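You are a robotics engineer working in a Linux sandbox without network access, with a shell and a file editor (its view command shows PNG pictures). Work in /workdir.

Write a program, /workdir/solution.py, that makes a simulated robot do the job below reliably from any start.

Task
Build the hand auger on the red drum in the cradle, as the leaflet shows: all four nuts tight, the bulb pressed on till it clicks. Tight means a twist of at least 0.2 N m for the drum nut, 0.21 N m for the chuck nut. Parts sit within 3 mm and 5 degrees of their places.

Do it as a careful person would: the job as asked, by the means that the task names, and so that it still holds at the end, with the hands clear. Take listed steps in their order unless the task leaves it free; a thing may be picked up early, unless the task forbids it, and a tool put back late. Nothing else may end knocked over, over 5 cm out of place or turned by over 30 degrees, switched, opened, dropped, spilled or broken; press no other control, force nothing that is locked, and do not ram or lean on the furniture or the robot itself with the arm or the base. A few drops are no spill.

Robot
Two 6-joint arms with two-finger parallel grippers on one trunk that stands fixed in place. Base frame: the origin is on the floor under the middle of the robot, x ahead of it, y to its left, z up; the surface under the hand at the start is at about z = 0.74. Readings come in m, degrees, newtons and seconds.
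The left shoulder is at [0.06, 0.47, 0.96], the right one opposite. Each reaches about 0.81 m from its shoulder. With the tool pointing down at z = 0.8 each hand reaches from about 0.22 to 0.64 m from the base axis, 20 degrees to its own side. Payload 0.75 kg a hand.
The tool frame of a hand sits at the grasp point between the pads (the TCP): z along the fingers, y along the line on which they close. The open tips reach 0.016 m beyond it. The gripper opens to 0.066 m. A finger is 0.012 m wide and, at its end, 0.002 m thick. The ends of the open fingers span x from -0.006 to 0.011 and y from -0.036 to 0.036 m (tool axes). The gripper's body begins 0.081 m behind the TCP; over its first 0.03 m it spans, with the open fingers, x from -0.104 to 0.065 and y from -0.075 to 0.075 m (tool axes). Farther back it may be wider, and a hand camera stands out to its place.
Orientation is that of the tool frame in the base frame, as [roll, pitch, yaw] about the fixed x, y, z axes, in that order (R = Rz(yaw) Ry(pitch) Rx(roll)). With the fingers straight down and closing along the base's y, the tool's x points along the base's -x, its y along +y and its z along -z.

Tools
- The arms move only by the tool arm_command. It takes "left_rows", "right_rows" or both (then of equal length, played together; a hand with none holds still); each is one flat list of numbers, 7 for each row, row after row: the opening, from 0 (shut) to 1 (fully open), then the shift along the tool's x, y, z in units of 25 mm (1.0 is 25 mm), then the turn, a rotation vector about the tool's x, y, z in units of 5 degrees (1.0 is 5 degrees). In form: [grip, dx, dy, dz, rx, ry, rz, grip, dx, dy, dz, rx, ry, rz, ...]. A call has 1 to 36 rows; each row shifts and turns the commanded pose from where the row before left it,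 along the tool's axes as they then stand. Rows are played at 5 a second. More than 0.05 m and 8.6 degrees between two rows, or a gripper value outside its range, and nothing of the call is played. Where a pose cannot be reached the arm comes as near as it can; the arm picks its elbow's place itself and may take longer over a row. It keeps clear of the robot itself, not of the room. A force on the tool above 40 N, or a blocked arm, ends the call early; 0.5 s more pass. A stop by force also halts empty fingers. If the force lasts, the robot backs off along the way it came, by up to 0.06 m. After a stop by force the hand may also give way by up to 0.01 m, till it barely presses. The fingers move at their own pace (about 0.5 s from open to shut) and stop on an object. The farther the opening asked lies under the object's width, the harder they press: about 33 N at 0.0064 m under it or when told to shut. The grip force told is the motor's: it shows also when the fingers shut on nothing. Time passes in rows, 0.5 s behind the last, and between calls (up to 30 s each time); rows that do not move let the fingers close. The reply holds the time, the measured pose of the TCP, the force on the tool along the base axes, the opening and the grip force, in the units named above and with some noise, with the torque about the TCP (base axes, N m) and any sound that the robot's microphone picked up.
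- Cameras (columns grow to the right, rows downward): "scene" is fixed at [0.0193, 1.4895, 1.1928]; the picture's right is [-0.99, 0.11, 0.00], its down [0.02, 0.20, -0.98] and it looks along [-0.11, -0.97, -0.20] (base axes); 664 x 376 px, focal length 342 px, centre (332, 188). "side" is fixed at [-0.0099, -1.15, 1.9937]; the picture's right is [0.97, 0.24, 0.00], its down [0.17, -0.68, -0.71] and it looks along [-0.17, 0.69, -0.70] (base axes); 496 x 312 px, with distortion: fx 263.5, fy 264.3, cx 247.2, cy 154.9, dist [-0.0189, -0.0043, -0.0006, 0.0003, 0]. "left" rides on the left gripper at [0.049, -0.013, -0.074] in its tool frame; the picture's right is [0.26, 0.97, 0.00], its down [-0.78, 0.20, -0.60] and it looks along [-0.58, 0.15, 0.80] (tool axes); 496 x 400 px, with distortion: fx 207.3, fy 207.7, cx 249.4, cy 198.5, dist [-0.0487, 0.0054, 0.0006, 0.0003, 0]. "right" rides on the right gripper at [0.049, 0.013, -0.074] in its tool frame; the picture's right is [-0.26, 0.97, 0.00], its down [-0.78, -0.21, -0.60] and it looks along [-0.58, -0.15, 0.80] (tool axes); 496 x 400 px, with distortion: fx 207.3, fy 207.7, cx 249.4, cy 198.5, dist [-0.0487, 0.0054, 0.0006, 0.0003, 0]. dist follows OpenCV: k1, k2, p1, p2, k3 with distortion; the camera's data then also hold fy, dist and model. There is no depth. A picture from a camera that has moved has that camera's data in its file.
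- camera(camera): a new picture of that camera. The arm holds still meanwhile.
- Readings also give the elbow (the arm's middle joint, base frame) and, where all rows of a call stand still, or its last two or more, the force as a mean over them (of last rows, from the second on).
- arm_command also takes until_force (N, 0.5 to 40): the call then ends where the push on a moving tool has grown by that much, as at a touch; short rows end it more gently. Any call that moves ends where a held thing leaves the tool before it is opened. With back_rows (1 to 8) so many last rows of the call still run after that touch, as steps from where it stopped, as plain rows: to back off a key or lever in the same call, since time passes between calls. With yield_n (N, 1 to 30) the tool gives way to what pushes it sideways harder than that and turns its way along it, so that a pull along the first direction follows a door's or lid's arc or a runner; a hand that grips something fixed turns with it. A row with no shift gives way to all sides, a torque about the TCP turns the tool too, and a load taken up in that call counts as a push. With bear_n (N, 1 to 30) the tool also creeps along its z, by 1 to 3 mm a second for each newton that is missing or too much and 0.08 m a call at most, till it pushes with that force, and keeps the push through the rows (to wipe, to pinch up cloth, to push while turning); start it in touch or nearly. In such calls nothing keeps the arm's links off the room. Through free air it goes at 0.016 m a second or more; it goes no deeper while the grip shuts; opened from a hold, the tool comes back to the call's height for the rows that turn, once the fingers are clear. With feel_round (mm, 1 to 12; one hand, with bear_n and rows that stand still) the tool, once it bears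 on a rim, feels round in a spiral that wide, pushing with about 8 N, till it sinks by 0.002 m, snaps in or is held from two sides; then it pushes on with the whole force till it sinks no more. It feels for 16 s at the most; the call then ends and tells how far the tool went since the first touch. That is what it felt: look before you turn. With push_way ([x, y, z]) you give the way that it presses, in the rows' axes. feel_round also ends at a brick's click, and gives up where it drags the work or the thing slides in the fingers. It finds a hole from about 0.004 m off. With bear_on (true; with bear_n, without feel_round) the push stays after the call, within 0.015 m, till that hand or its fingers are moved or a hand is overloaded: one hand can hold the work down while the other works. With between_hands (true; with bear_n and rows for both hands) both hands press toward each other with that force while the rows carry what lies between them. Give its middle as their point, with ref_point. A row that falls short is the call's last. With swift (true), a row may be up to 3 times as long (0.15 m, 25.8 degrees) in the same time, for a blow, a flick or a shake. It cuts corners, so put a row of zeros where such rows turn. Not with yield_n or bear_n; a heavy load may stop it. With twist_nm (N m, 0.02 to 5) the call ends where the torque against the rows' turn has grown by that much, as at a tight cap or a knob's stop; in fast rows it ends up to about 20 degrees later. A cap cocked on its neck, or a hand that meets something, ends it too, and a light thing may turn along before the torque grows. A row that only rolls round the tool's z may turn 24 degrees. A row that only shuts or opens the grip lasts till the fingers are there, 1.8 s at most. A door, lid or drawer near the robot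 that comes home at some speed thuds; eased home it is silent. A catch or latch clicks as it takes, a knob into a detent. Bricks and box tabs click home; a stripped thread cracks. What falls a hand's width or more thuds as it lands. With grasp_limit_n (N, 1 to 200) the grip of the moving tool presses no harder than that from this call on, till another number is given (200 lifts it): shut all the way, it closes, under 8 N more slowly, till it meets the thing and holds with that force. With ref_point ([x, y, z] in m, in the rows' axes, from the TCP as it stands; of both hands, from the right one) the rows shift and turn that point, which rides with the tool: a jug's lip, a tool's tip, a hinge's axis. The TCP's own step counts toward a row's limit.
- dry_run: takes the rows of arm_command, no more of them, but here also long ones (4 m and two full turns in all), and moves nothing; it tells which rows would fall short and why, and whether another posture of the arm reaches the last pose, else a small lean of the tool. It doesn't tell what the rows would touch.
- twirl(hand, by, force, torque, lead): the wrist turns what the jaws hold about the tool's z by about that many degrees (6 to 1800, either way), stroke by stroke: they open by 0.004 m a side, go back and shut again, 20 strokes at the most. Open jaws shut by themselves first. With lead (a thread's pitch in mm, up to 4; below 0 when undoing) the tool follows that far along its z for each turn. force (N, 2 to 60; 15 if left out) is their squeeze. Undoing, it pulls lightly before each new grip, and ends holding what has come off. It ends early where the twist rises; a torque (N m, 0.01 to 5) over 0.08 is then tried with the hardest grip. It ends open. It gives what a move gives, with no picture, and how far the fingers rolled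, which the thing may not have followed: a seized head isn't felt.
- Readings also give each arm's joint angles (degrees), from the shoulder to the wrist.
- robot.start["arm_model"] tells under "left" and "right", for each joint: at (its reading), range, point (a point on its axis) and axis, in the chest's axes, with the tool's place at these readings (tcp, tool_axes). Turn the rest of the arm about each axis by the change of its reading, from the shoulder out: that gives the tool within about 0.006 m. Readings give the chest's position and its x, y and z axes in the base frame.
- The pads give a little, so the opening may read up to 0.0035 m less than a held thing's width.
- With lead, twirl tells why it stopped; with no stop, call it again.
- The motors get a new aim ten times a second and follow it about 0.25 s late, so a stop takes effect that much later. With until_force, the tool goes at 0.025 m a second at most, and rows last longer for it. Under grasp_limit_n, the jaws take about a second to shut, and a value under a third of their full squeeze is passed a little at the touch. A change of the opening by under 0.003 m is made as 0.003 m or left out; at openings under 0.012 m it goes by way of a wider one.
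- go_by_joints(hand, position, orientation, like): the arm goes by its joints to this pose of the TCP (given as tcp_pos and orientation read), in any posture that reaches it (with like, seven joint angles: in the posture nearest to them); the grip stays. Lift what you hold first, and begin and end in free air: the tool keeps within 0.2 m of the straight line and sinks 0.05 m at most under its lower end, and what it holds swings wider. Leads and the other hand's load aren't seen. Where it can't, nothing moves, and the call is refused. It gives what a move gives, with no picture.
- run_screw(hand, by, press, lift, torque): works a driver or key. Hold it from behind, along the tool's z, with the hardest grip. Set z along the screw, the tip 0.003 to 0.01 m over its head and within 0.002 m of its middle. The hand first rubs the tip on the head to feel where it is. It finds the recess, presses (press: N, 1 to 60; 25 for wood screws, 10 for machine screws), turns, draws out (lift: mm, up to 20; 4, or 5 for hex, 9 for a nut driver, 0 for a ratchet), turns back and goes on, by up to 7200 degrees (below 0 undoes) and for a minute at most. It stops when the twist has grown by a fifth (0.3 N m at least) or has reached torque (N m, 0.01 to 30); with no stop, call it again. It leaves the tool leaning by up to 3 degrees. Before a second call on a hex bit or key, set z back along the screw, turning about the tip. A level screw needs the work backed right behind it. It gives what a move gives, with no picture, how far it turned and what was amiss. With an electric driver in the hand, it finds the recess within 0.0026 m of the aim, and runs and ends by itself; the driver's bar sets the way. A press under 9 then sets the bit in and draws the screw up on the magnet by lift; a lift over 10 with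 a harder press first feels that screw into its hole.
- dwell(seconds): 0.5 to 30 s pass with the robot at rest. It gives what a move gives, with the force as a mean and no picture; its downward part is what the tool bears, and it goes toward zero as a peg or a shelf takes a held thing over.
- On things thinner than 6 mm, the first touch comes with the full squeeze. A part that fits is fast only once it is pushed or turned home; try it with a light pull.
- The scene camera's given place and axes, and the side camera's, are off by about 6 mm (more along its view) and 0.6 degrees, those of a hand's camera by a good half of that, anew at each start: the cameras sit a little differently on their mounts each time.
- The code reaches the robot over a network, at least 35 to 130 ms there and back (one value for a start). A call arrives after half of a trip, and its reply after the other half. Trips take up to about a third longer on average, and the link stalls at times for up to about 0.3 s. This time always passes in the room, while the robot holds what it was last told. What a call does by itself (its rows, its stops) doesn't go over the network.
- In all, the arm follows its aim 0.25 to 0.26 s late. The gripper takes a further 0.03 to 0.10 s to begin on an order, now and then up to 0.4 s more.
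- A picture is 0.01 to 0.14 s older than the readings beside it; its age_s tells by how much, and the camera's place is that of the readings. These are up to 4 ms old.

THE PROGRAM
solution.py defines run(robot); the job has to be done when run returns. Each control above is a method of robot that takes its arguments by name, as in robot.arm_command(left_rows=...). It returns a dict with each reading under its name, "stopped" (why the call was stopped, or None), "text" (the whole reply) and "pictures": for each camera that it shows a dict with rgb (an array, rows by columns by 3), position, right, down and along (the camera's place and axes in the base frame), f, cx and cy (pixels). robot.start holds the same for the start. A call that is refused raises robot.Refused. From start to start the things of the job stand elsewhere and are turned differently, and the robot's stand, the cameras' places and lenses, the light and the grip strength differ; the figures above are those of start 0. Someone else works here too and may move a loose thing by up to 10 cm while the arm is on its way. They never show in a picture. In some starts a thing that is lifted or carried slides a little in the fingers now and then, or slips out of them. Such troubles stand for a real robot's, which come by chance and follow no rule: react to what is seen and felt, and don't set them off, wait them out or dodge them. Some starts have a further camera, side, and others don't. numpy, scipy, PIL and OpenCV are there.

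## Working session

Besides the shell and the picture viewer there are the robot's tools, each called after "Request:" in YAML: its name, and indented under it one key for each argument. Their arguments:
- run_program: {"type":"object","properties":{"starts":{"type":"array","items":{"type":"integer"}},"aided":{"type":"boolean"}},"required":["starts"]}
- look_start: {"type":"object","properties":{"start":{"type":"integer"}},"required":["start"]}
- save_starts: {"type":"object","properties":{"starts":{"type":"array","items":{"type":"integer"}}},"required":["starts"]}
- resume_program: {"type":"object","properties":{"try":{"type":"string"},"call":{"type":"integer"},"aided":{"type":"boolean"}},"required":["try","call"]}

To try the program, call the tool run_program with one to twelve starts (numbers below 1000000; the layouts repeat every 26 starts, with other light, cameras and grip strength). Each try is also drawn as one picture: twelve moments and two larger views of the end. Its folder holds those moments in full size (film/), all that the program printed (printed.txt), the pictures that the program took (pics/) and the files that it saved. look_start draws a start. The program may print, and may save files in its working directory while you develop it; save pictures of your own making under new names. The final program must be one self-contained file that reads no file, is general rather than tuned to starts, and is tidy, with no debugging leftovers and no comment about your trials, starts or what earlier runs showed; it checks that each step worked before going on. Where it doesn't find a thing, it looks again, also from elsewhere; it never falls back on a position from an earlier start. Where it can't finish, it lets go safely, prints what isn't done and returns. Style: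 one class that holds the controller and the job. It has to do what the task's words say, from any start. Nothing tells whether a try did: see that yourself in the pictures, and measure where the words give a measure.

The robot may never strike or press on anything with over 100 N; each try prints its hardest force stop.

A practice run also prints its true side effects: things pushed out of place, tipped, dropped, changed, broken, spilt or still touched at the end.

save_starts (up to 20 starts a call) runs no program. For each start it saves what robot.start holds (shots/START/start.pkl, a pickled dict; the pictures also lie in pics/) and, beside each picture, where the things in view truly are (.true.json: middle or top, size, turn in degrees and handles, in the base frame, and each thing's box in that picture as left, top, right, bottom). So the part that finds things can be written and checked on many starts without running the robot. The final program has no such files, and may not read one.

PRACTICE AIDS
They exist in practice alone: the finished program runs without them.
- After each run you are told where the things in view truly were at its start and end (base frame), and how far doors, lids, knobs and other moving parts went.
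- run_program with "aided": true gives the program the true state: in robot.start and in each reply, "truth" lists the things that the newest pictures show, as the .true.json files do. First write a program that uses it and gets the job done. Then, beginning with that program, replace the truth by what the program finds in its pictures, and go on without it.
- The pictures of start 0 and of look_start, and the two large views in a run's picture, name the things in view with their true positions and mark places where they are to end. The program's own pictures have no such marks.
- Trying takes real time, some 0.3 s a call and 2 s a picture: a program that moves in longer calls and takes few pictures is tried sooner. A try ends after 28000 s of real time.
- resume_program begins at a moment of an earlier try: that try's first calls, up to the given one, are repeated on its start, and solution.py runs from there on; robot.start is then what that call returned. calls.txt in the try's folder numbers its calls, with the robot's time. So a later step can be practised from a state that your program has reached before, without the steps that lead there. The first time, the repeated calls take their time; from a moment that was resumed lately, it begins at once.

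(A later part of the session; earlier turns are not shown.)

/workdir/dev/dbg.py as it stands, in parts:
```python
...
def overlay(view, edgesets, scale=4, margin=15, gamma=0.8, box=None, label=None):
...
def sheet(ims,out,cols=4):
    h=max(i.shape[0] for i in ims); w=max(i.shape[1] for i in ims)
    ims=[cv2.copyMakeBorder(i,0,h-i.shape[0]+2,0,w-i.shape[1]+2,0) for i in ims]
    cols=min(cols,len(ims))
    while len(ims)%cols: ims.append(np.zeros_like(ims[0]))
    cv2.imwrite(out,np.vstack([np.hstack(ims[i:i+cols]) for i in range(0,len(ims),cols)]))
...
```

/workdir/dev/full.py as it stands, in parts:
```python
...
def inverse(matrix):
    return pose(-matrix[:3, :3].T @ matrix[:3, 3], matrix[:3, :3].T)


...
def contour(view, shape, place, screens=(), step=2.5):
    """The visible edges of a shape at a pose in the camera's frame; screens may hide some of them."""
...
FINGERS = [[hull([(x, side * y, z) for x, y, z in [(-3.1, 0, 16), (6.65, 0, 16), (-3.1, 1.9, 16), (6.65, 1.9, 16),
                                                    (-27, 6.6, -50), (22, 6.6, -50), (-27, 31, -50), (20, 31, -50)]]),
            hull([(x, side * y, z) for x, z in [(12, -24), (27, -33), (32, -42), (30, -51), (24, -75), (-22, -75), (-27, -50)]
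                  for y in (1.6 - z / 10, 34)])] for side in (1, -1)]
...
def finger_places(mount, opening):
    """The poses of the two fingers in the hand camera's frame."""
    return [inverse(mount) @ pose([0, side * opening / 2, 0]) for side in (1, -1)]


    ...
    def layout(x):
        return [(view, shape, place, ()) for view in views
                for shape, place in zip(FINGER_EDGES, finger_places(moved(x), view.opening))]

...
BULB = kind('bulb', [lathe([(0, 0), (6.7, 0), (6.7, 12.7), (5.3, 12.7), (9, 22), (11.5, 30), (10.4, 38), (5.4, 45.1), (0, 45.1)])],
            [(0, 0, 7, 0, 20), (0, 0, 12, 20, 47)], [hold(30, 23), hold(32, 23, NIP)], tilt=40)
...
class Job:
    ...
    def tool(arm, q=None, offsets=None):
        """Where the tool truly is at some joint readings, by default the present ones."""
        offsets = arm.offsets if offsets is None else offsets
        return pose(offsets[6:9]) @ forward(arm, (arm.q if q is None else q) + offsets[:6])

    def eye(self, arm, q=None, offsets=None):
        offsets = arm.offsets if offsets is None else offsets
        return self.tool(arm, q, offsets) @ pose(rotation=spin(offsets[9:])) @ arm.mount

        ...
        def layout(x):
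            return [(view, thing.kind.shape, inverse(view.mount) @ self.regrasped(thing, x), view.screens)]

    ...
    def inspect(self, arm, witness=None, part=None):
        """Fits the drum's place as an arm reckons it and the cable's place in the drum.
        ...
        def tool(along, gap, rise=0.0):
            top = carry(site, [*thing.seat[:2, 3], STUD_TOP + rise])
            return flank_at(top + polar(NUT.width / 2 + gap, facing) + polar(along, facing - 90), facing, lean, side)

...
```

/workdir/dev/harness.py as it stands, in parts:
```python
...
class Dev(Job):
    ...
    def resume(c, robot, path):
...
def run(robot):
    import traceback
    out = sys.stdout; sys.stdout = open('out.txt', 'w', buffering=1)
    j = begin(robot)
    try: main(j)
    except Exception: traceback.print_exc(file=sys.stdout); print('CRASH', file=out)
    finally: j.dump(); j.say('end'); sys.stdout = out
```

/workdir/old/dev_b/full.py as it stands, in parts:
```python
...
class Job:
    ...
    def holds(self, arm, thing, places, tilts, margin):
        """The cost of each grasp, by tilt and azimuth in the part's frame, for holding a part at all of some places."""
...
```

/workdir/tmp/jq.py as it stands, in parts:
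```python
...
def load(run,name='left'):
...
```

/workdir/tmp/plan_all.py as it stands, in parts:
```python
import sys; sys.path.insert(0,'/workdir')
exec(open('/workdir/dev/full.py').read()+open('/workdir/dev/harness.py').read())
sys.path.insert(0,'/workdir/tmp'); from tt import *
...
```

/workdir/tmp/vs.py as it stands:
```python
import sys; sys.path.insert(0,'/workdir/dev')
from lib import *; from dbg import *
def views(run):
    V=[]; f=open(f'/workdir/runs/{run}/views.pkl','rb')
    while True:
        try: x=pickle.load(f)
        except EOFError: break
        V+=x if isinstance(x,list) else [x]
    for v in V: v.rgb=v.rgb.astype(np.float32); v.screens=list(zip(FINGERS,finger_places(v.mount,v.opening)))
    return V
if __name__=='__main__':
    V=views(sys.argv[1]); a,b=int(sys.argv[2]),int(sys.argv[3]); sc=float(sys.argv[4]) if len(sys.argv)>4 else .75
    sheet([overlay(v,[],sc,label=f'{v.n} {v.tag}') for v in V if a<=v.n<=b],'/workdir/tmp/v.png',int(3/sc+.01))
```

```bash
cd /workdir; sed -n '/===== bulb/,$p' runs/046_start18/out.txt | cut -c1-230 | head -40; sed -n '/===== bulb/,$p' runs/046_start7/out.txt | cut -c1-230 | head -30; python3 tmp/vs.py 046_start18 500 530 0.75
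```

```text
[492 910s 846 50] ===== bulb
[495 919s 850 50] find bulb moved [0. 0. 0.]
[495 919s 850 50]   refine [-0.5  0.6  0.2] lean [ 0. -0.] [0.75] err [1.1 1.5 1.9]
[495 919s 852 53] plan bulb [269.5 -87.4 740.2] left cost 0.34 hold 0 tilt 40 az -141 direct
[498 931s 857 53]   refine [ 0.5 -4.2  4.2] lean [ 0.04 -0.04] [0.68] err [0.5 0.6 0.6]
[500 933s 858 53]   refine [-1.1 -1.3 -0.4] lean [ 0.02 -0.06] [0.72 0.7 ] err [0.3 0.3 0.2]
[504 937s 861 53]   grasp [-0.  -0.4  0.4] [ 0.09  0.36 -0.08] 0.69 open 0.0213 29.7 lean [ 0.07 -0.88] true 1
[506 945s 866 53]   grasp [-0.3 -0.1  0.6] [ 0.38 -0.22 -0.33] 0.63 open 0.021 30.5 lean [0.74 0.64] true 3
[506 945s 866 53]   bring az -40 q [-38.   8.  94.   0.  39.   3.] turned -50
[510 951s 872 54]   inspect [ 1.3 -1.  -0.8] [-0.   0.2 -2.2] cable [0.2 0.6] part [ 0.1 -0.1 -0.4] [ 0.1 -0.  -0.1] wit [ 2.7 -0.4 -1.1] [0.89 0.33 0.6  0.84 0.21 0.77]
[515 959s 879 54]   lower [ 0.2 -0.  -0. ] -> [-2.5  1.6 -6.1] foot z 176.4 F [3.2, -4.7, 10.0]
[518 960s 882 55]   inspect [ 0.8 -0.6 -0. ] [-0.1  0.1 -2.1] cable [0.2 0.2] part [ 0.  -0.1 -0.2] [ 0.1  0.2 -0.1] wit [ 1.5  0.2 -0.3] [0.85 0.32 0.63 0.81 0.18 0.43]
[525 970s 888 55]   lower [ 0.3  1.  -0.9] -> [-2.   0.2 -4.2] foot z 175.2 F [-0.8, 1.6, 8.9]
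[528 971s 891 56]   inspect [ 0.6 -0.4  0.4] [-0.1  0.  -2.1] cable [-0.1  0.1] part [ 0.3  0.5 -0.2] [-0.  0.  0.] wit [1.  0.3 0.4] [0.84 0.59 0.53 0.84 0.15 0.43]
[534 979s 896 56]   lower [ 0.2 -0.3 -0.8] -> [-0.8 -0.8  0.2] foot z 171.2 F [10.6, -8.6, 0.1]
[535 980s 897 56]    push 4 [1.2 0.1 1.6] [1.3, -0.9, 4.4] []
[536 982s 898 56]    push 8 [ 6.3 -3.1 14.6] [1.0, -1.5, 4.3] []
[537 984s 901 56]    push 12 [ 9.3 -5.4 43.4] [-2.2, 0.1, 11.7] []
  [538] stopped: stopped in row 3 (left hand): the force on the tool passed its limit at 51 N (the readings are from after the stop); the commanded pose is now the mea
[538 985s 903 56]    push 16 [ 6.8 -4.9 46. ] [-8.4, 6.6, -1.0] []
  [539] stopped: stopped in row 5 (left hand): the force on the tool passed its limit at 44 N (the readings are from after the stop); the commanded pose is now the mea
[539 986s 906 56]    push 20 [ 8.5 -8.3 49.7] [-0.7, 1.2, 1.7] []
  [540] stopped: stopped in row 5 (left hand): the force on the tool passed its limit at 40 N (the readings are from after the stop); the commanded pose is now the mea
[540 988s 908 56]    push 24 [ 14.6 -12.   70. ] [-3.5, 1.5, -7.1] []
[541 990s 910 56]    push 28 [ 33.9 -24.4 148.5] [-3.1, 1.6, 3.0] []
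Traceback (most recent call last):
  File "solution.py", line 1676, in attempt
    try: f(*a)
         ~^^^^
  File "solution.py", line 1386, in press_bulb
    self.drive(arm, [(q, -UP * (force - 2)), (q, -UP * force)], 2)
    ~~~~~~~~~~^^^^^^^^^^^^^^^^^^^^^^^^^^^^^^^^^^^^^^^^^^^^^^^^^^^^
  File "solution.py", line 749, in drive
    raise Trouble('a way is out of reach')
<run_path>.Trouble: a way is out of reach
Traceback (most recent call last):
  File "solution.py", line 1663, in run
    try: main(j)
         ~~~~^^^
  File "solution.py", line 1691, in main
[476 881s 845 52] ===== bulb
[478 888s 848 53] find bulb moved [0. 0. 0.]
[478 888s 848 53]   refine [-5.7 -2.8 -0.7] lean [-0.05  0.  ] [0.81] err [0.8 1.1 1.3]
[478 888s 849 54] plan bulb [339.3   2.2 739.3] left cost 0.43 hold 0 tilt 35 az 42 direct
[480 895s 853 54]   refine [1.9 3.6 1. ] lean [-0.09  0.03] [0.63] err [0.6 0.7 0.8]
[482 897s 854 54]   refine [-1.5 -2.5  0.8] lean [-0.12  0.07] [0.64 0.65] err [0.3 0.3 0.3]
[489 905s 859 54]   grasp [ 0.5 -0.4 -0.7] [ 0.09  0.24 -0.06] 0.68 open 0.0213 31.0 lean [-0.09 -0.28] true 0
[491 912s 863 55]   grasp [-0.3  0.2  1.2] [-0.03 -0.41  0.02] 0.77 open 0.0213 31.3 lean [-0.08 -0.07] true 1
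[491 912s 863 55]   bring az -40 q [-42.  15.  82.   1.  47.  -9.] turned 95
[495 918s 869 56]   inspect [ 0.1 -1.6  0.9] [-0.1  0.  -2.3] cable [0.1 0.4] part [ 0.1  0.  -0.1] [ 0.  -0.2 -0. ] wit [ 0.4 -0.3  0.1] [0.63 0.51 0.77 0.79 0.74 0.66]
[502 929s 877 56]   lower [ 0.   0.1 -1.3] -> [-0.7  0.3  1. ] foot z 170.8 F [4.9, -2.5, 5.2]
[503 931s 879 56]    push 4 [-0.5 -0.3 -1.6] [1.5, -0.7, 8.5] []
[504 932s 881 56]    push 8 [ 0.3 -0.3  0.7] [7.4, -7.0, 19.2] []
  [505] heard: snap
[505 934s 883 56]    push 12 [ 0.6 -1.1  9.2] [2.5, -2.9, 18.9] ['heard: snap']
[506 935s 886 56]    push 16 [ 5.  -4.5 26.4] [-0.2, -0.1, 25.9] []
  [507] stopped: stopped in row 4 (left hand): the force on the tool passed its limit at 42 N (the readings are from after the stop); the commanded pose is now the mea
Traceback (most recent call last):
  File "solution.py", line 1676, in attempt
    try: f(*a)
         ~^^^^
  File "solution.py", line 1386, in press_bulb
    self.drive(arm, [(q, -UP * (force - 2)), (q, -UP * force)], 2)
    ~~~~~~~~~~^^^^^^^^^^^^^^^^^^^^^^^^^^^^^^^^^^^^^^^^^^^^^^^^^^^^
  File "solution.py", line 757, in drive
    return self.play(arm, aims + aims[-1:] * rest, **options)
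           ~~~~~~~~~^^^^^^^^^^^^^^^^^^^^^^^^^^^^^^^^^^^^^^^^^
  File "solution.py", line 739, in play
    raise Trouble(f'the {thing.kind.name} slipped out of the fingers')
<run_path>.Trouble: the bulb slipped out of the fingers
```

View /workdir/tmp/v.png

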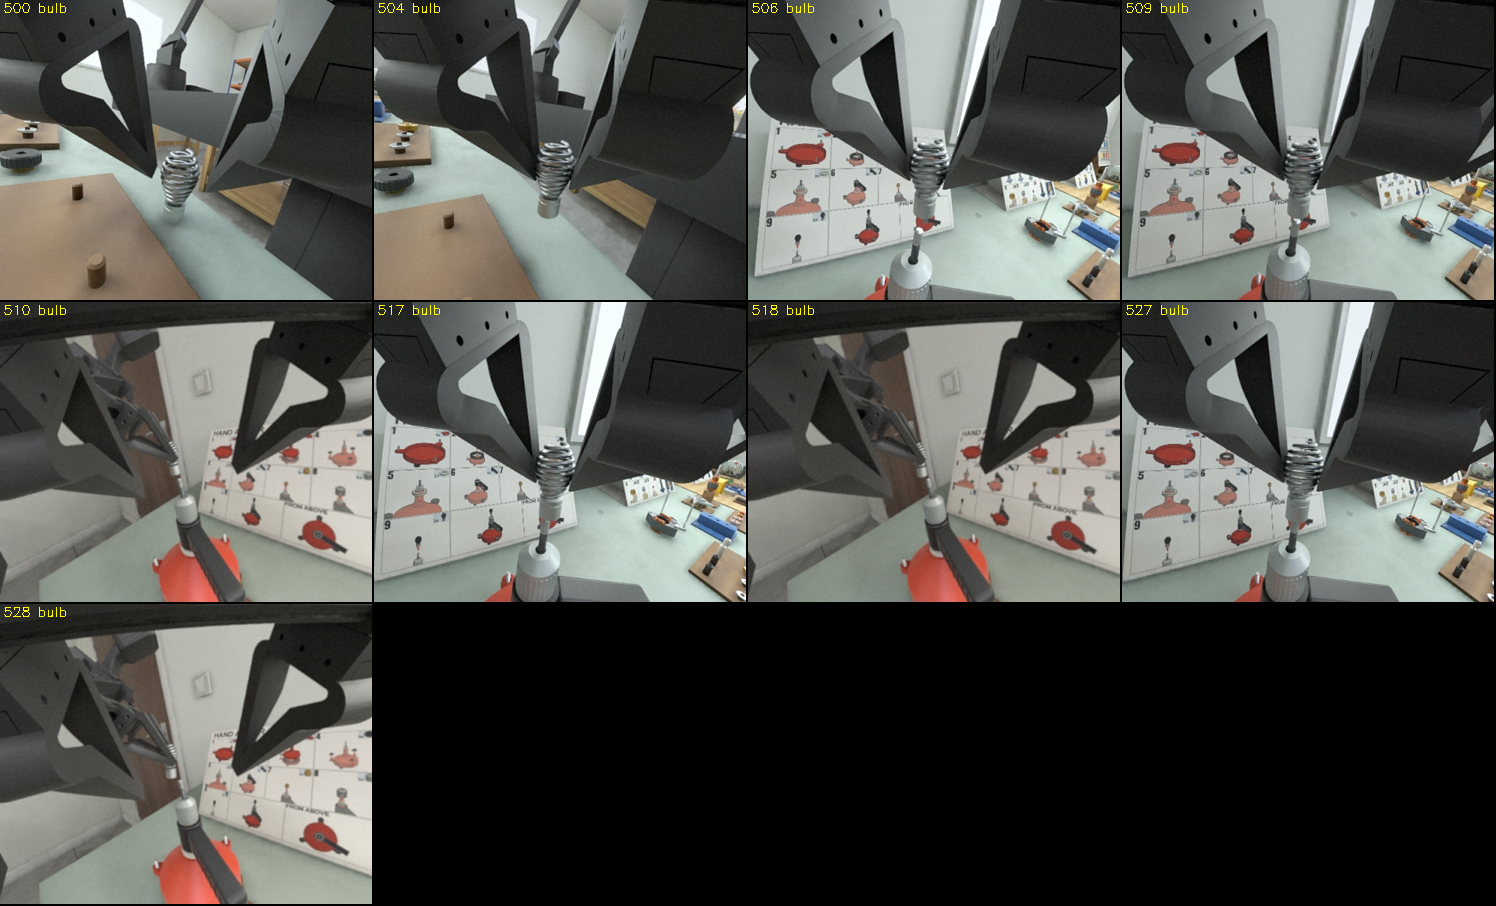

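```bash
cd /workdir; cat > tmp/rp.py <<'EOF'
import sys; sys.path.insert(0,'/workdir/tmp')
exec(open('/workdir/dev/full.py').read()+open('/workdir/dev/harness.py').read())
from dbg import *
def load_views(run):
    V=[]; f=open(f'/workdir/runs/{run}/views.pkl','rb')
    while True:
        try: V.append(pickle.load(f))
        except EOFError: break
    return V
class Rb:
    Refused=Exception
def replay(run,state,C=None):
    r=Rb(); r.start=pickle.load(open(f'/workdir/shots/{int(run.split("start")[1])%26}/start.pkl','rb'))
    j=(C or Aided).resume(r,f'/workdir/runs/{run}/state_{state}.pkl'); j.V={v.n:v for v in load_views(run)}; j.queue=[]
    def look(arm):
        w=j.V[j.queue.pop(0)]; assert w.arm==arm.name; v=Bag(**vars(w)); v.rgb=w.rgb.astype(np.float32); v.arm=arm; arm.q=v.q; arm.opening=v.opening
        v.pose=j.eye(arm); v.mount=inverse(j.tool(arm))@v.pose; v.screens=list(zip(FINGERS,finger_places(arm.mount,arm.opening))); return v
    j.look=look; return j
def arm_of(j,n): return next(a for a in j.arms if a.name==j.V[n].arm)
LAST={}
_fit=fit
def fit(layout,*a,**k):
    r=_fit(layout,*a,**k); r.items=layout(r.x); return r
def show(items,scale=480,label=None,margin=15):
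    out=[]
    for v in {id(i[0]):i[0] for i in items}.values():
        out.append(overlay(v,[contour(*i) for i in items if i[0] is v],scale,margin,label=label))
    return out
EOF
cat > tmp/a1.py <<'EOF'
exec(open('/workdir/tmp/rp.py').read())
j=replay('046_start18','screw'); ims=[]
for a,b in((509,510),(527,528)):
    arm=arm_of(j,a); t=j.parts[-1]; arm.held=t; t.hold=BULB.holds[0]; t.grasp=j.V[a].held[1]; j.queue=[a,b]
    f=j.inspect(arm,arm_of(j,b)); 
    ims+=show([i for k,i in enumerate(f.items) if k%3],700,margin=30)
sheet(ims,'/workdir/tmp/v.png',4)
EOF
python3 tmp/a1.py
```

```text
Traceback (most recent call last):
  File "/workdir/tmp/a1.py", line 1, in <module>
    exec(open('/workdir/tmp/rp.py').read())
    ~~~~^^^^^^^^^^^^^^^^^^^^^^^^^^^^^^^^^^^
  File "<string>", line 3, in <module>
ModuleNotFoundError: No module named 'dbg'
```

View /workdir/tmp/v.png

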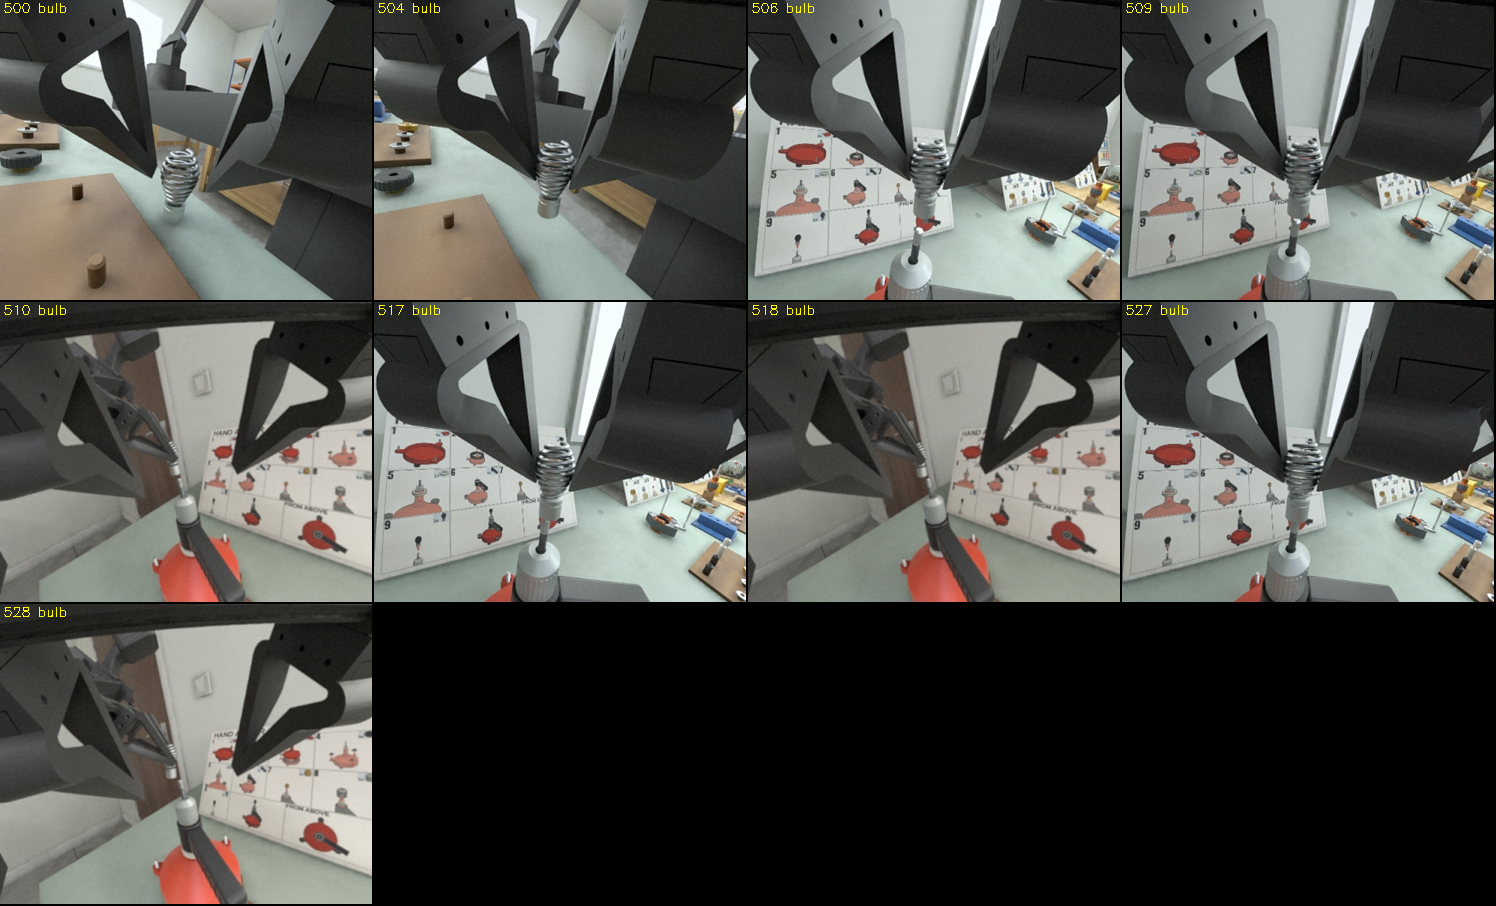

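```bash
cd /workdir; sed -i "1s|.*|import sys; sys.path[:0]=['/workdir/tmp','/workdir/dev']|" tmp/rp.py; python3 tmp/a1.py
```

```text
[492 0s 1 1]   inspect [ 1.3 -1.  -0.8] [-0.   0.2 -2.2] cable [0.2 0.6] part [ 0.1 -0.1 -0.4] [ 0.1 -0.  -0.1] wit [ 2.7 -0.4 -1.1] [0.89 0.33 0.6  0.84 0.21 0.77]
[492 0s 2 2]   inspect [ 0.6 -0.4  0.4] [-0.2  0.  -2.1] cable [-0.   0.3] part [ 0.3  0.5 -0.2] [-0.  0.  0.] wit [1.  0.3 0.4] [0.84 0.59 0.54 0.84 0.15 0.43]
```

View /workdir/tmp/v.png

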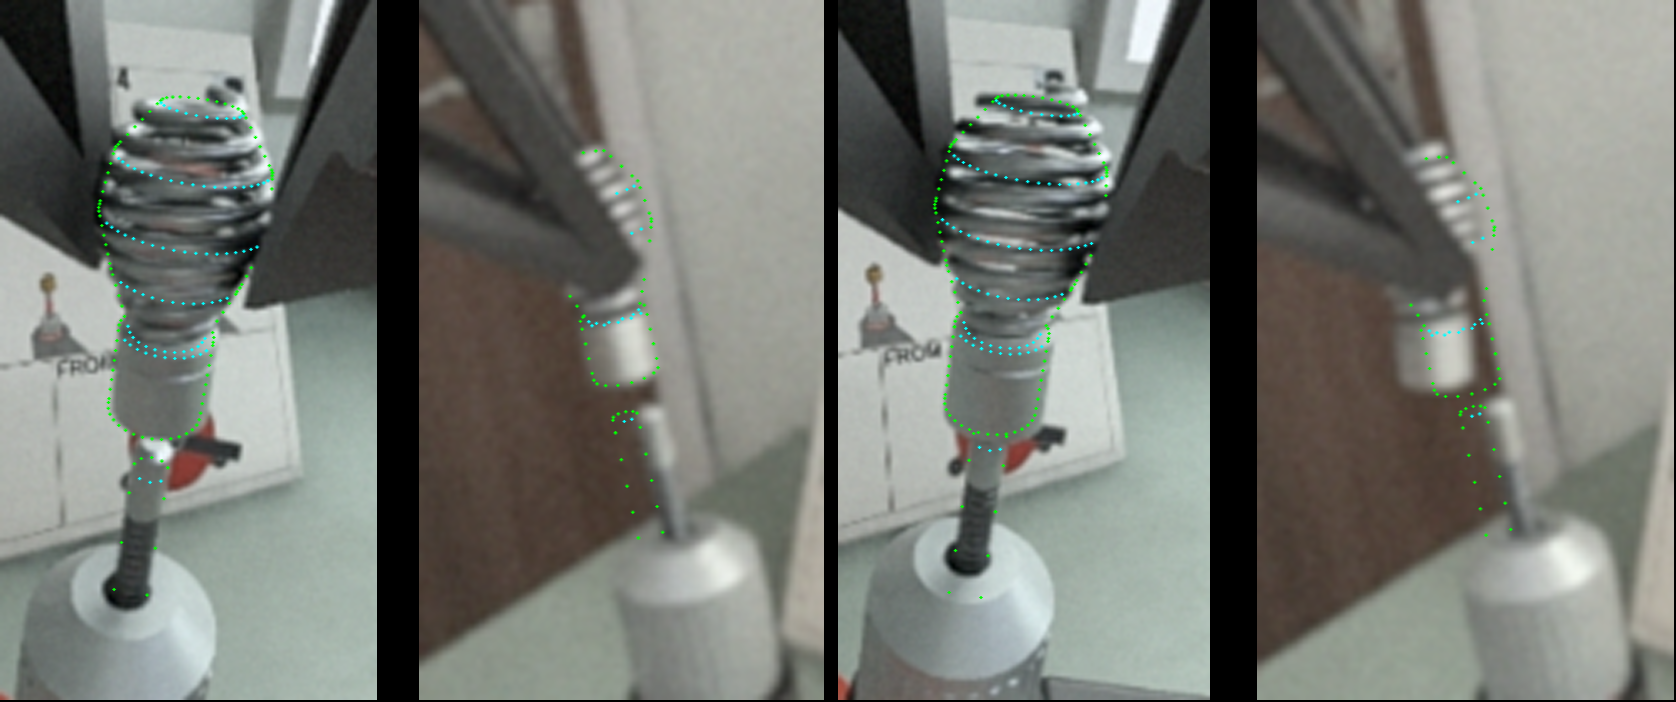

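```bash
cd /workdir; sed -i 's/\[i for k,i in enumerate(f.items) if k%3\],700,margin=30/f.items,800,margin=10/; s/((509,510),(527,528))/((509,510),)/' tmp/a1.py; python3 tmp/a1.py; grep -n "inspect" runs/046_start18/out.txt | cut -c1-220 | tail -22 | head -19; cat runs/046_start18/printed.txt | tail -20 | cut -c1-250
```

```text
[492 0s 1 1]   inspect [ 1.3 -1.  -0.8] [-0.   0.2 -2.2] cable [0.2 0.6] part [ 0.1 -0.1 -0.4] [ 0.1 -0.  -0.1] wit [ 2.7 -0.4 -1.1] [0.89 0.33 0.6  0.84 0.21 0.77]
56:[179 339s 290 30]   inspect [ 1.9 -0.9  0.7] [ 0.   0.1 -0.1] cable [0. 0.] part [ 0.1  0.1 -0. ] [-0.1 -0.3  0.3] [0.86 0.   0.66]
61:[197 370s 318 31]   inspect [ 0.1 -0.9 -0.1] [-0.3  0.   0.2] cable [0.4 0.6] part [0.  0.  2.3] [ 0.1 -0.  -3.3] [0.77 0.74 0.77] seat 65.3 ([0.442, 0.114, 0.889], -133.0, 2, [0.864, 0.914])
62:[204 386s 328 33]   inspect [-0.4 -1.  -0.1] [-0.2  0.1  0.3] cable [0.2 0.2] part [-0.  -0.1 -0.2] [ 0.1 -0.   0.1] [0.74 0.82 0.85] seat 65.1 ([0.459, 0.104, 0.889], -110.0, 2, [0.864, 0.914])
82:[243 468s 387 37]   inspect [ 0.9 -2.6  0.7] [-0.2  0.1  1.1] cable [-0.1  0.2] part [-0.1  0.1  0.3] [-0. -0.  0.] wit [ 1.2 -0.9  0.9] [0.76 0.74 0.87 0.85 0.76 0.  ]
86:[261 497s 421 37]   inspect [-0.1 -0.8  0.2] [0.1 0.2 0.5] cable [-0.  0.] part [-0.  -0.1  1. ] [ 0. -0.  0.] [0.79 0.71 0.93] seat 126.9 ([0.475, 0.149, 0.937], 71.0, 0, [0.93, 0.944])
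105:[305 589s 482 43]   inspect [ 1.5 -1.8  0.2] [0.  0.2 0.7] cable [0. 0.] part [-0.   0.1  0.1] [-0.  0.  0.] wit [ 1.4 -1.   0.9] [0.76 0.   0.85 0.77 0.   0.83]
109:[319 613s 501 44]   inspect [-0.5  0.   0.6] [0.1 0.5 0.4] cable [-0.4 -0.5] part [0.1 0.1 6.6] [-0.  0. -0.] [0.8  0.74 0.9 ] seat 117.1 ([0.475, 0.15, 0.938], -64.0, 0, [0.92, 0.956])
112:[322 622s 505 44]   inspect [ 1.5 -0.3  0.8] [-0.2  0.2  0.2] cable [-0.1  0. ] part [0.1 0.  1. ] [-0.1  0.  -0. ] [0.79 0.27 0.95] seat 118.1 ([0.475, 0.15, 0.938], -64.0, 0, [0.92, 0.956])
114:[339 651s 535 45]   inspect [0.9 0.7 0.9] [-0.1  0.3 -0.3] cable [ 0.6 -0.2] part [ 0.   0.1 -0.4] [-0.  0.  0.] [0.81 0.76 0.85] seat 117.7 ([0.475, 0.151, 0.938], 116.0, 0, [0.92, 0.956])
116:[356 680s 565 46]   inspect [ 2.  -0.1  0.9] [-0.1  0.2 -0.1] cable [-0.5  0. ] part [ 0.1  0.  -0.8] [-0.  0.  0.] [0.83 0.62 0.91] seat 116.9 ([0.476, 0.15, 0.937], -62.0, 0, [0.919, 0.955])
118:[372 708s 595 46]   inspect [ 1.6 -0.4  0.9] [-0.1  0.2 -0.4] cable [-0.  0.] part [ 0.1  0.1 -0.8] [-0.   0.1  0. ] [0.82 0.63 0.86] seat 116.1 ([0.475, 0.15, 0.936], 118.0, 0, [0.918, 0.954])
120:[388 735s 629 47]   inspect [ 2.  -0.3  0.9] [-0.2  0.2 -0.5] cable [-0.7  0.2] part [ 0.1  0.  -0.9] [-0.  0.  0.] [0.82 0.59 0.91] seat 115.2 ([0.475, 0.15, 0.935], -60.0, 0, [0.917, 0.953])
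122:[404 763s 660 47]   inspect [1.2 0.8 0.7] [-0.1  0.2 -0.6] cable [-1.5  0.4] part [ 0.1  0.  -0.6] [-0.  0.  0.] [0.8  0.38 0.81] seat 114.6 ([0.475, 0.151, 0.935], 121.0, 0, [0.917, 0.953])
124:[420 790s 697 48]   inspect [1.  0.8 0.8] [-0.1  0.2 -0.5] cable [-1.5  0.3] part [ 0.1  0.  -0.6] [0. 0. 0.] [0.79 0.15 0.76] seat 114.0 ([0.475, 0.151, 0.934], -57.0, 0, [0.916, 0.952])
126:[436 818s 735 48]   inspect [1.3 0.5 0.7] [-0.1  0.2 -0.6] cable [-0.8  0.2] part [ 0.1  0.1 -0.7] [-0. -0.  0.] [0.84 0.28 0.82] seat 113.3 ([0.475, 0.151, 0.933], 125.0, 0, [0.915, 0.951])
128:[453 846s 771 49]   inspect [ 2.  -0.1  1.1] [-0.1  0.3 -0.5] cable [-0.7  0.2] part [ 0.1  0.1 -0.8] [-0.  0.  0.] [0.86 0.19 0.79] seat 112.5 ([0.476, 0.15, 0.933], -53.0, 0, [0.915, 0.951])
130:[469 874s 806 49]   inspect [ 1.6 -0.9  0.8] [-0.1  0.2 -1.9] cable [ 0.3 -0.1] part [ 0.   0.  -0.2] [-0.  0.  0.] [0.85 0.32 0.81] seat 112.4 ([0.475, 0.15, 0.932], -111.0, 0, [0.914, 0.95])
132:[485 902s 837 50]   inspect [ 1.4 -1.2  0.9] [-0.1  0.3 -1.5] cable [-0.1  0. ] part [ 0.1  0.  -0.2] [-0.  0. -0.] [0.84 0.26 0.85] seat 112.1 ([0.475, 0.149, 0.932], -120.0, 0, [0.914, 0.95])
134:[492 910s 846 50]   inspect [ 1.3 -0.9  0.9] [-0.1  0.2 -1.9] cable [-0.3  0. ] part [0.1 0.1 0.3] [-0.  0.  0.] [0.84 0.32 0.82] seat 112.4 ([0.475, 0.15, 0.932], -121.0, 0, [0.914, 0.95])
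CRASH
```

View /workdir/tmp/v.png

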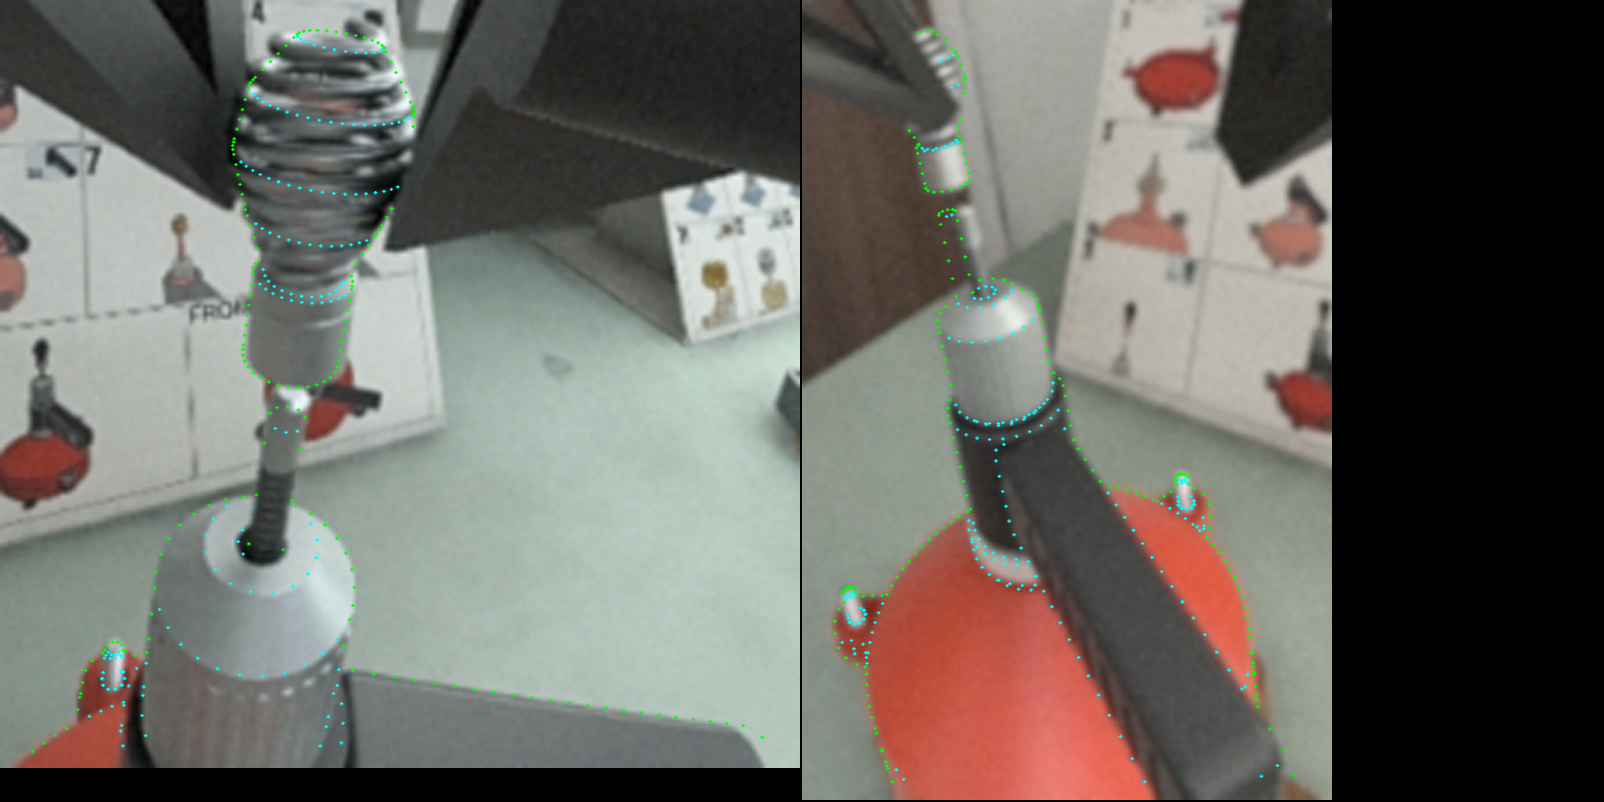

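```bash
cd /workdir; grep -n "short\|stopped" runs/046_start20/out.txt | cut -c1-420 | head -5; python3 - <<'EOF'
import pickle,numpy as np
L=pickle.load(open('/workdir/runs/046_start20/log.pkl','rb'))
for c in L[-4:]:
    r=c['r']; print(c['n'],c['name'],r['right_tcp_pos'],r['right_orientation'],r['right_joint angles'],r['right_elbow'],str(r['stopped'])[:300])
for s in (0,7,13,15,18,20):
    L=pickle.load(open(f'/workdir/runs/046_start{s}/log.pkl','rb'))
    print(s,[round(float(np.percentile([c['r'][a+'_grip_force'] for c in L if c['r'][a+'_grip_force']>10] or [0],80)),1) for a in('left','right')])
EOF
grep -n "stroke" runs/046_start18/out.txt runs/046_start7/out.txt | cut -c1-200 | sed -n '7,11p;18,24p'
```

```text
11:  [63] stopped: stopped in row 17 (left hand): the force on the tool passed its limit at 40 N (the readings are from after the stop); the commanded pose is now the me
83:  [243] short: ["right hand out of reach, approached as far as the arm can: row 25 (row 25: the arm would meet the robot's body; short by 0.009 m and 6.0 degrees)"]
84:  [244] short: ["right hand out of reach, approached as far as the arm can: row 3 (row 3: the arm would meet the robot's body; short by 0.008 m and 6.0 degrees)"]
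85:  [245] short: ["right hand out of reach, approached as far as the arm can: row 3 (row 3: the arm would meet the robot's body; short by 0.008 m and 6.0 degrees)"]
242 arm_command [0.144, -0.6882, 1.0589] [171.3, 2.8, 32.0] [-67.9, -29.8, 0.0, 118.6, -1.2, 82.1, 80.0] [0.0229, -0.38, 1.2502] None
243 arm_command [0.0266, -0.4758, 1.0233] [-176.2, 10.3, -101.6] [-144.6, -59.8, 0.0, 138.8, -4.5, 111.0, 136.1] [0.2472, -0.3369, 1.1621] None
244 arm_command [0.027, -0.4763, 1.0233] [-176.5, 9.9, -101.6] [-144.4, -60.1, 0.0, 138.9, -4.3, 110.8, 136.3] [0.2468, -0.3363, 1.1611] None
245 arm_command [0.0272, -0.4759, 1.0231] [-176.6, 10.0, -102.2] [-144.4, -60.1, 0.0, 138.9, -4.4, 110.9, 136.8] [0.2468, -0.3363, 1.1611] None
runs/046_start18/out.txt:125:[432 806s 728 48]   stroke [-0.03  0.06  0.01  0.01 -0.04 -0.09 -0.2  -0.18 -0.14 -0.13] open 0.0309
runs/046_start18/out.txt:127:[449 834s 764 48]   stroke [-0.05 -0.02  0.05  0.04 -0.04 -0.06 -0.17 -0.1  -0.09 -0.02] open 0.0306
runs/046_start18/out.txt:129:[465 862s 799 49]   stroke [0.06 0.23 0.21 0.21 0.27 0.24 0.21 0.17 0.21 0.21] open 0.0309
runs/046_start18/out.txt:131:[481 890s 832 49]   stroke [0.27 0.3  0.27 0.21 0.23 0.28 0.15 0.27 0.1  0.17] open 0.0303
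runs/046_start18/out.txt:133:[489 908s 843 50]   stroke [0.38] open 0.0309
runs/046_start7/out.txt:118:[424 786s 733 50]   stroke [ 0.07  0.07 -0.13 -0.16 -0.16 -0.12 -0.16 -0.12 -0.13 -0.11] open 0.0308
runs/046_start7/out.txt:120:[440 814s 771 51]   stroke [-0.13 -0.03 -0.14 -0.08 -0.11 -0.11 -0.16 -0.1  -0.05  0.15] open 0.0308
runs/046_start7/out.txt:122:[456 842s 806 51]   stroke [0.11 0.14 0.19 0.12 0.22 0.12 0.15 0.17 0.23 0.23] open 0.0308
runs/046_start7/out.txt:124:[472 869s 839 52]   stroke [0.33 0.31 0.19 0.12 0.13 0.28 0.19 0.23 0.16 0.08] open 0.0311Traceback (most recent call last):
  File "<stdin>", line 7, in <module>
KeyError: 'left_grip_force'
```

```bash
cd /workdir; sed -n 1,16p runs/046_start20/out.txt | cut -c1-220; python3 - <<'EOF'
import pickle,numpy as np
for s in (0,7,13,15,18,20):
    L=pickle.load(open(f'/workdir/runs/046_start{s}/log.pkl','rb'))
    print(s,[round(float(np.percentile([c['r'][a+'_grip_force'] for c in L if c['r'].get(a+'_grip_force',0)>10] or [0],80)),1) for a in('left','right')])
L=pickle.load(open('/workdir/runs/046_start20/log.pkl','rb'))
for c in L[58:66]:
    r=c['r']; print(c['n'],c['name'],len(c['kw'].get('left_rows',[]))//7,r.get('left_tcp_pos'),r.get('left_orientation'),r.get('left_joint angles'),r.get('left_force'),r.get('right_tcp_pos'))
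EOF
```

```text
[50 99s 82 9] MARK gauged
[50 99s 82 9] ===== gather
[50 99s 87 13] MARK gather
[50 99s 87 13] ===== coil
[52 106s 90 13] find coil moved [0. 0. 0.]
[52 106s 90 13]   refine [-1.6 -6.1 -1.5] lean [ 0.05 -0.02] [0.46] err [0.5 0.4 0.7]
[52 106s 91 14] plan coil [540.4 179.9 738.5] left cost 0.19 hold 0 tilt 30 az -33 direct
[54 109s 93 14]   refine [1.5 0.  1.4] lean [-0.07 -0.23] [0.58] err [0.8 0.4 1.1]
[56 111s 94 14]   refine [ 0.2 -0.2 -0.7] lean [-0.02 -0.23] [0.57 0.61] err [0.4 0.2 0.5]
[62 118s 99 15]   grasp [ 0.9 -0.1  1.5] [-0.1  -0.25  0.05] 0.64 open 0.0057 26.9 lean [-1.67  0.37] true 2
  [63] stopped: stopped in row 17 (left hand): the force on the tool passed its limit at 40 N (the readings are from after the stop); the commanded pose is now the me
[65 124s 104 15]   grasp [-0.8  0.  -1.9] [ 0.2   0.22 -0.11] 0.59 open 0.0057 27.1 lean [ 0.55 -0.23] true 1
[65 124s 104 15]   bring az -50 q [-49.  39.  44.   1.  68.  -0.] turned -140
[67 126s 106 15]   grasp [-0.3  0.  -0.6] [ 0.05  0.19 -0.03] 0.55 open 0.0057 26.5 lean [-0.08  0.46] true 1
[74 136s 112 15]   lower [-0.2 -1.2  0. ] -> [-3.4  4.5 -5.5] foot z -18.5 F [9.8, -10.1, 9.6]
[77 140s 115 15] MARK coil
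0 [33.2, 33.2]
7 [31.2, 31.2]
13 [0.0, 0.0]
15 [23.2, 23.2]
18 [30.3, 30.1]
20 [27.3, 27.2]
59 arm_command 2 [0.5405, 0.1848, 0.9194] [178.4, 28.7, 146.7] [30.9, 25.7, 0.0, 85.8, -0.8, 39.8, -1.5] [-7.7, 3.1, -0.1] [0.3025, -0.4628, 1.0506]
60 arm_command 4 [0.541, 0.185, 0.9196] [178.3, 28.7, 147.2] [31.0, 25.7, 0.0, 85.8, -1.3, 39.8, -0.6] [-9.8, 6.3, -0.6] [0.3025, -0.4628, 1.0506]
61 arm_command 7 [0.5427, 0.1835, 0.9602] [178.0, 30.2, 147.2] [31.1, 22.9, 0.0, 82.6, -1.6, 44.3, -0.4] [-0.6, 0.7, -14.0] [0.3024, -0.4628, 1.0507]
62 camera 0 None None None None None
63 arm_command 17 [0.4773, 0.0012, 1.0099] [178.8, 27.9, 131.2] [48.7, 39.3, 0.0, 44.6, -1.2, 68.3, 0.3] [5.3, -5.6, 0.0] [0.3025, -0.4628, 1.0507]
64 arm_command 3 [0.4764, -0.0003, 1.0141] [178.6, 28.3, 130.9] [48.9, 39.2, 0.0, 44.1, -1.3, 68.5, 0.2] [3.9, -3.8, -13.4] [0.3024, -0.4628, 1.0506]
65 camera 0 None None None None None
66 arm_command 6 [0.4747, 0.0001, 0.9934] [178.5, 29.4, 130.1] [48.9, 37.2, 0.0, 52.0, -1.1, 61.5, -0.4] [18.4, -20.7, -0.4] [0.3024, -0.4628, 1.0505]
```

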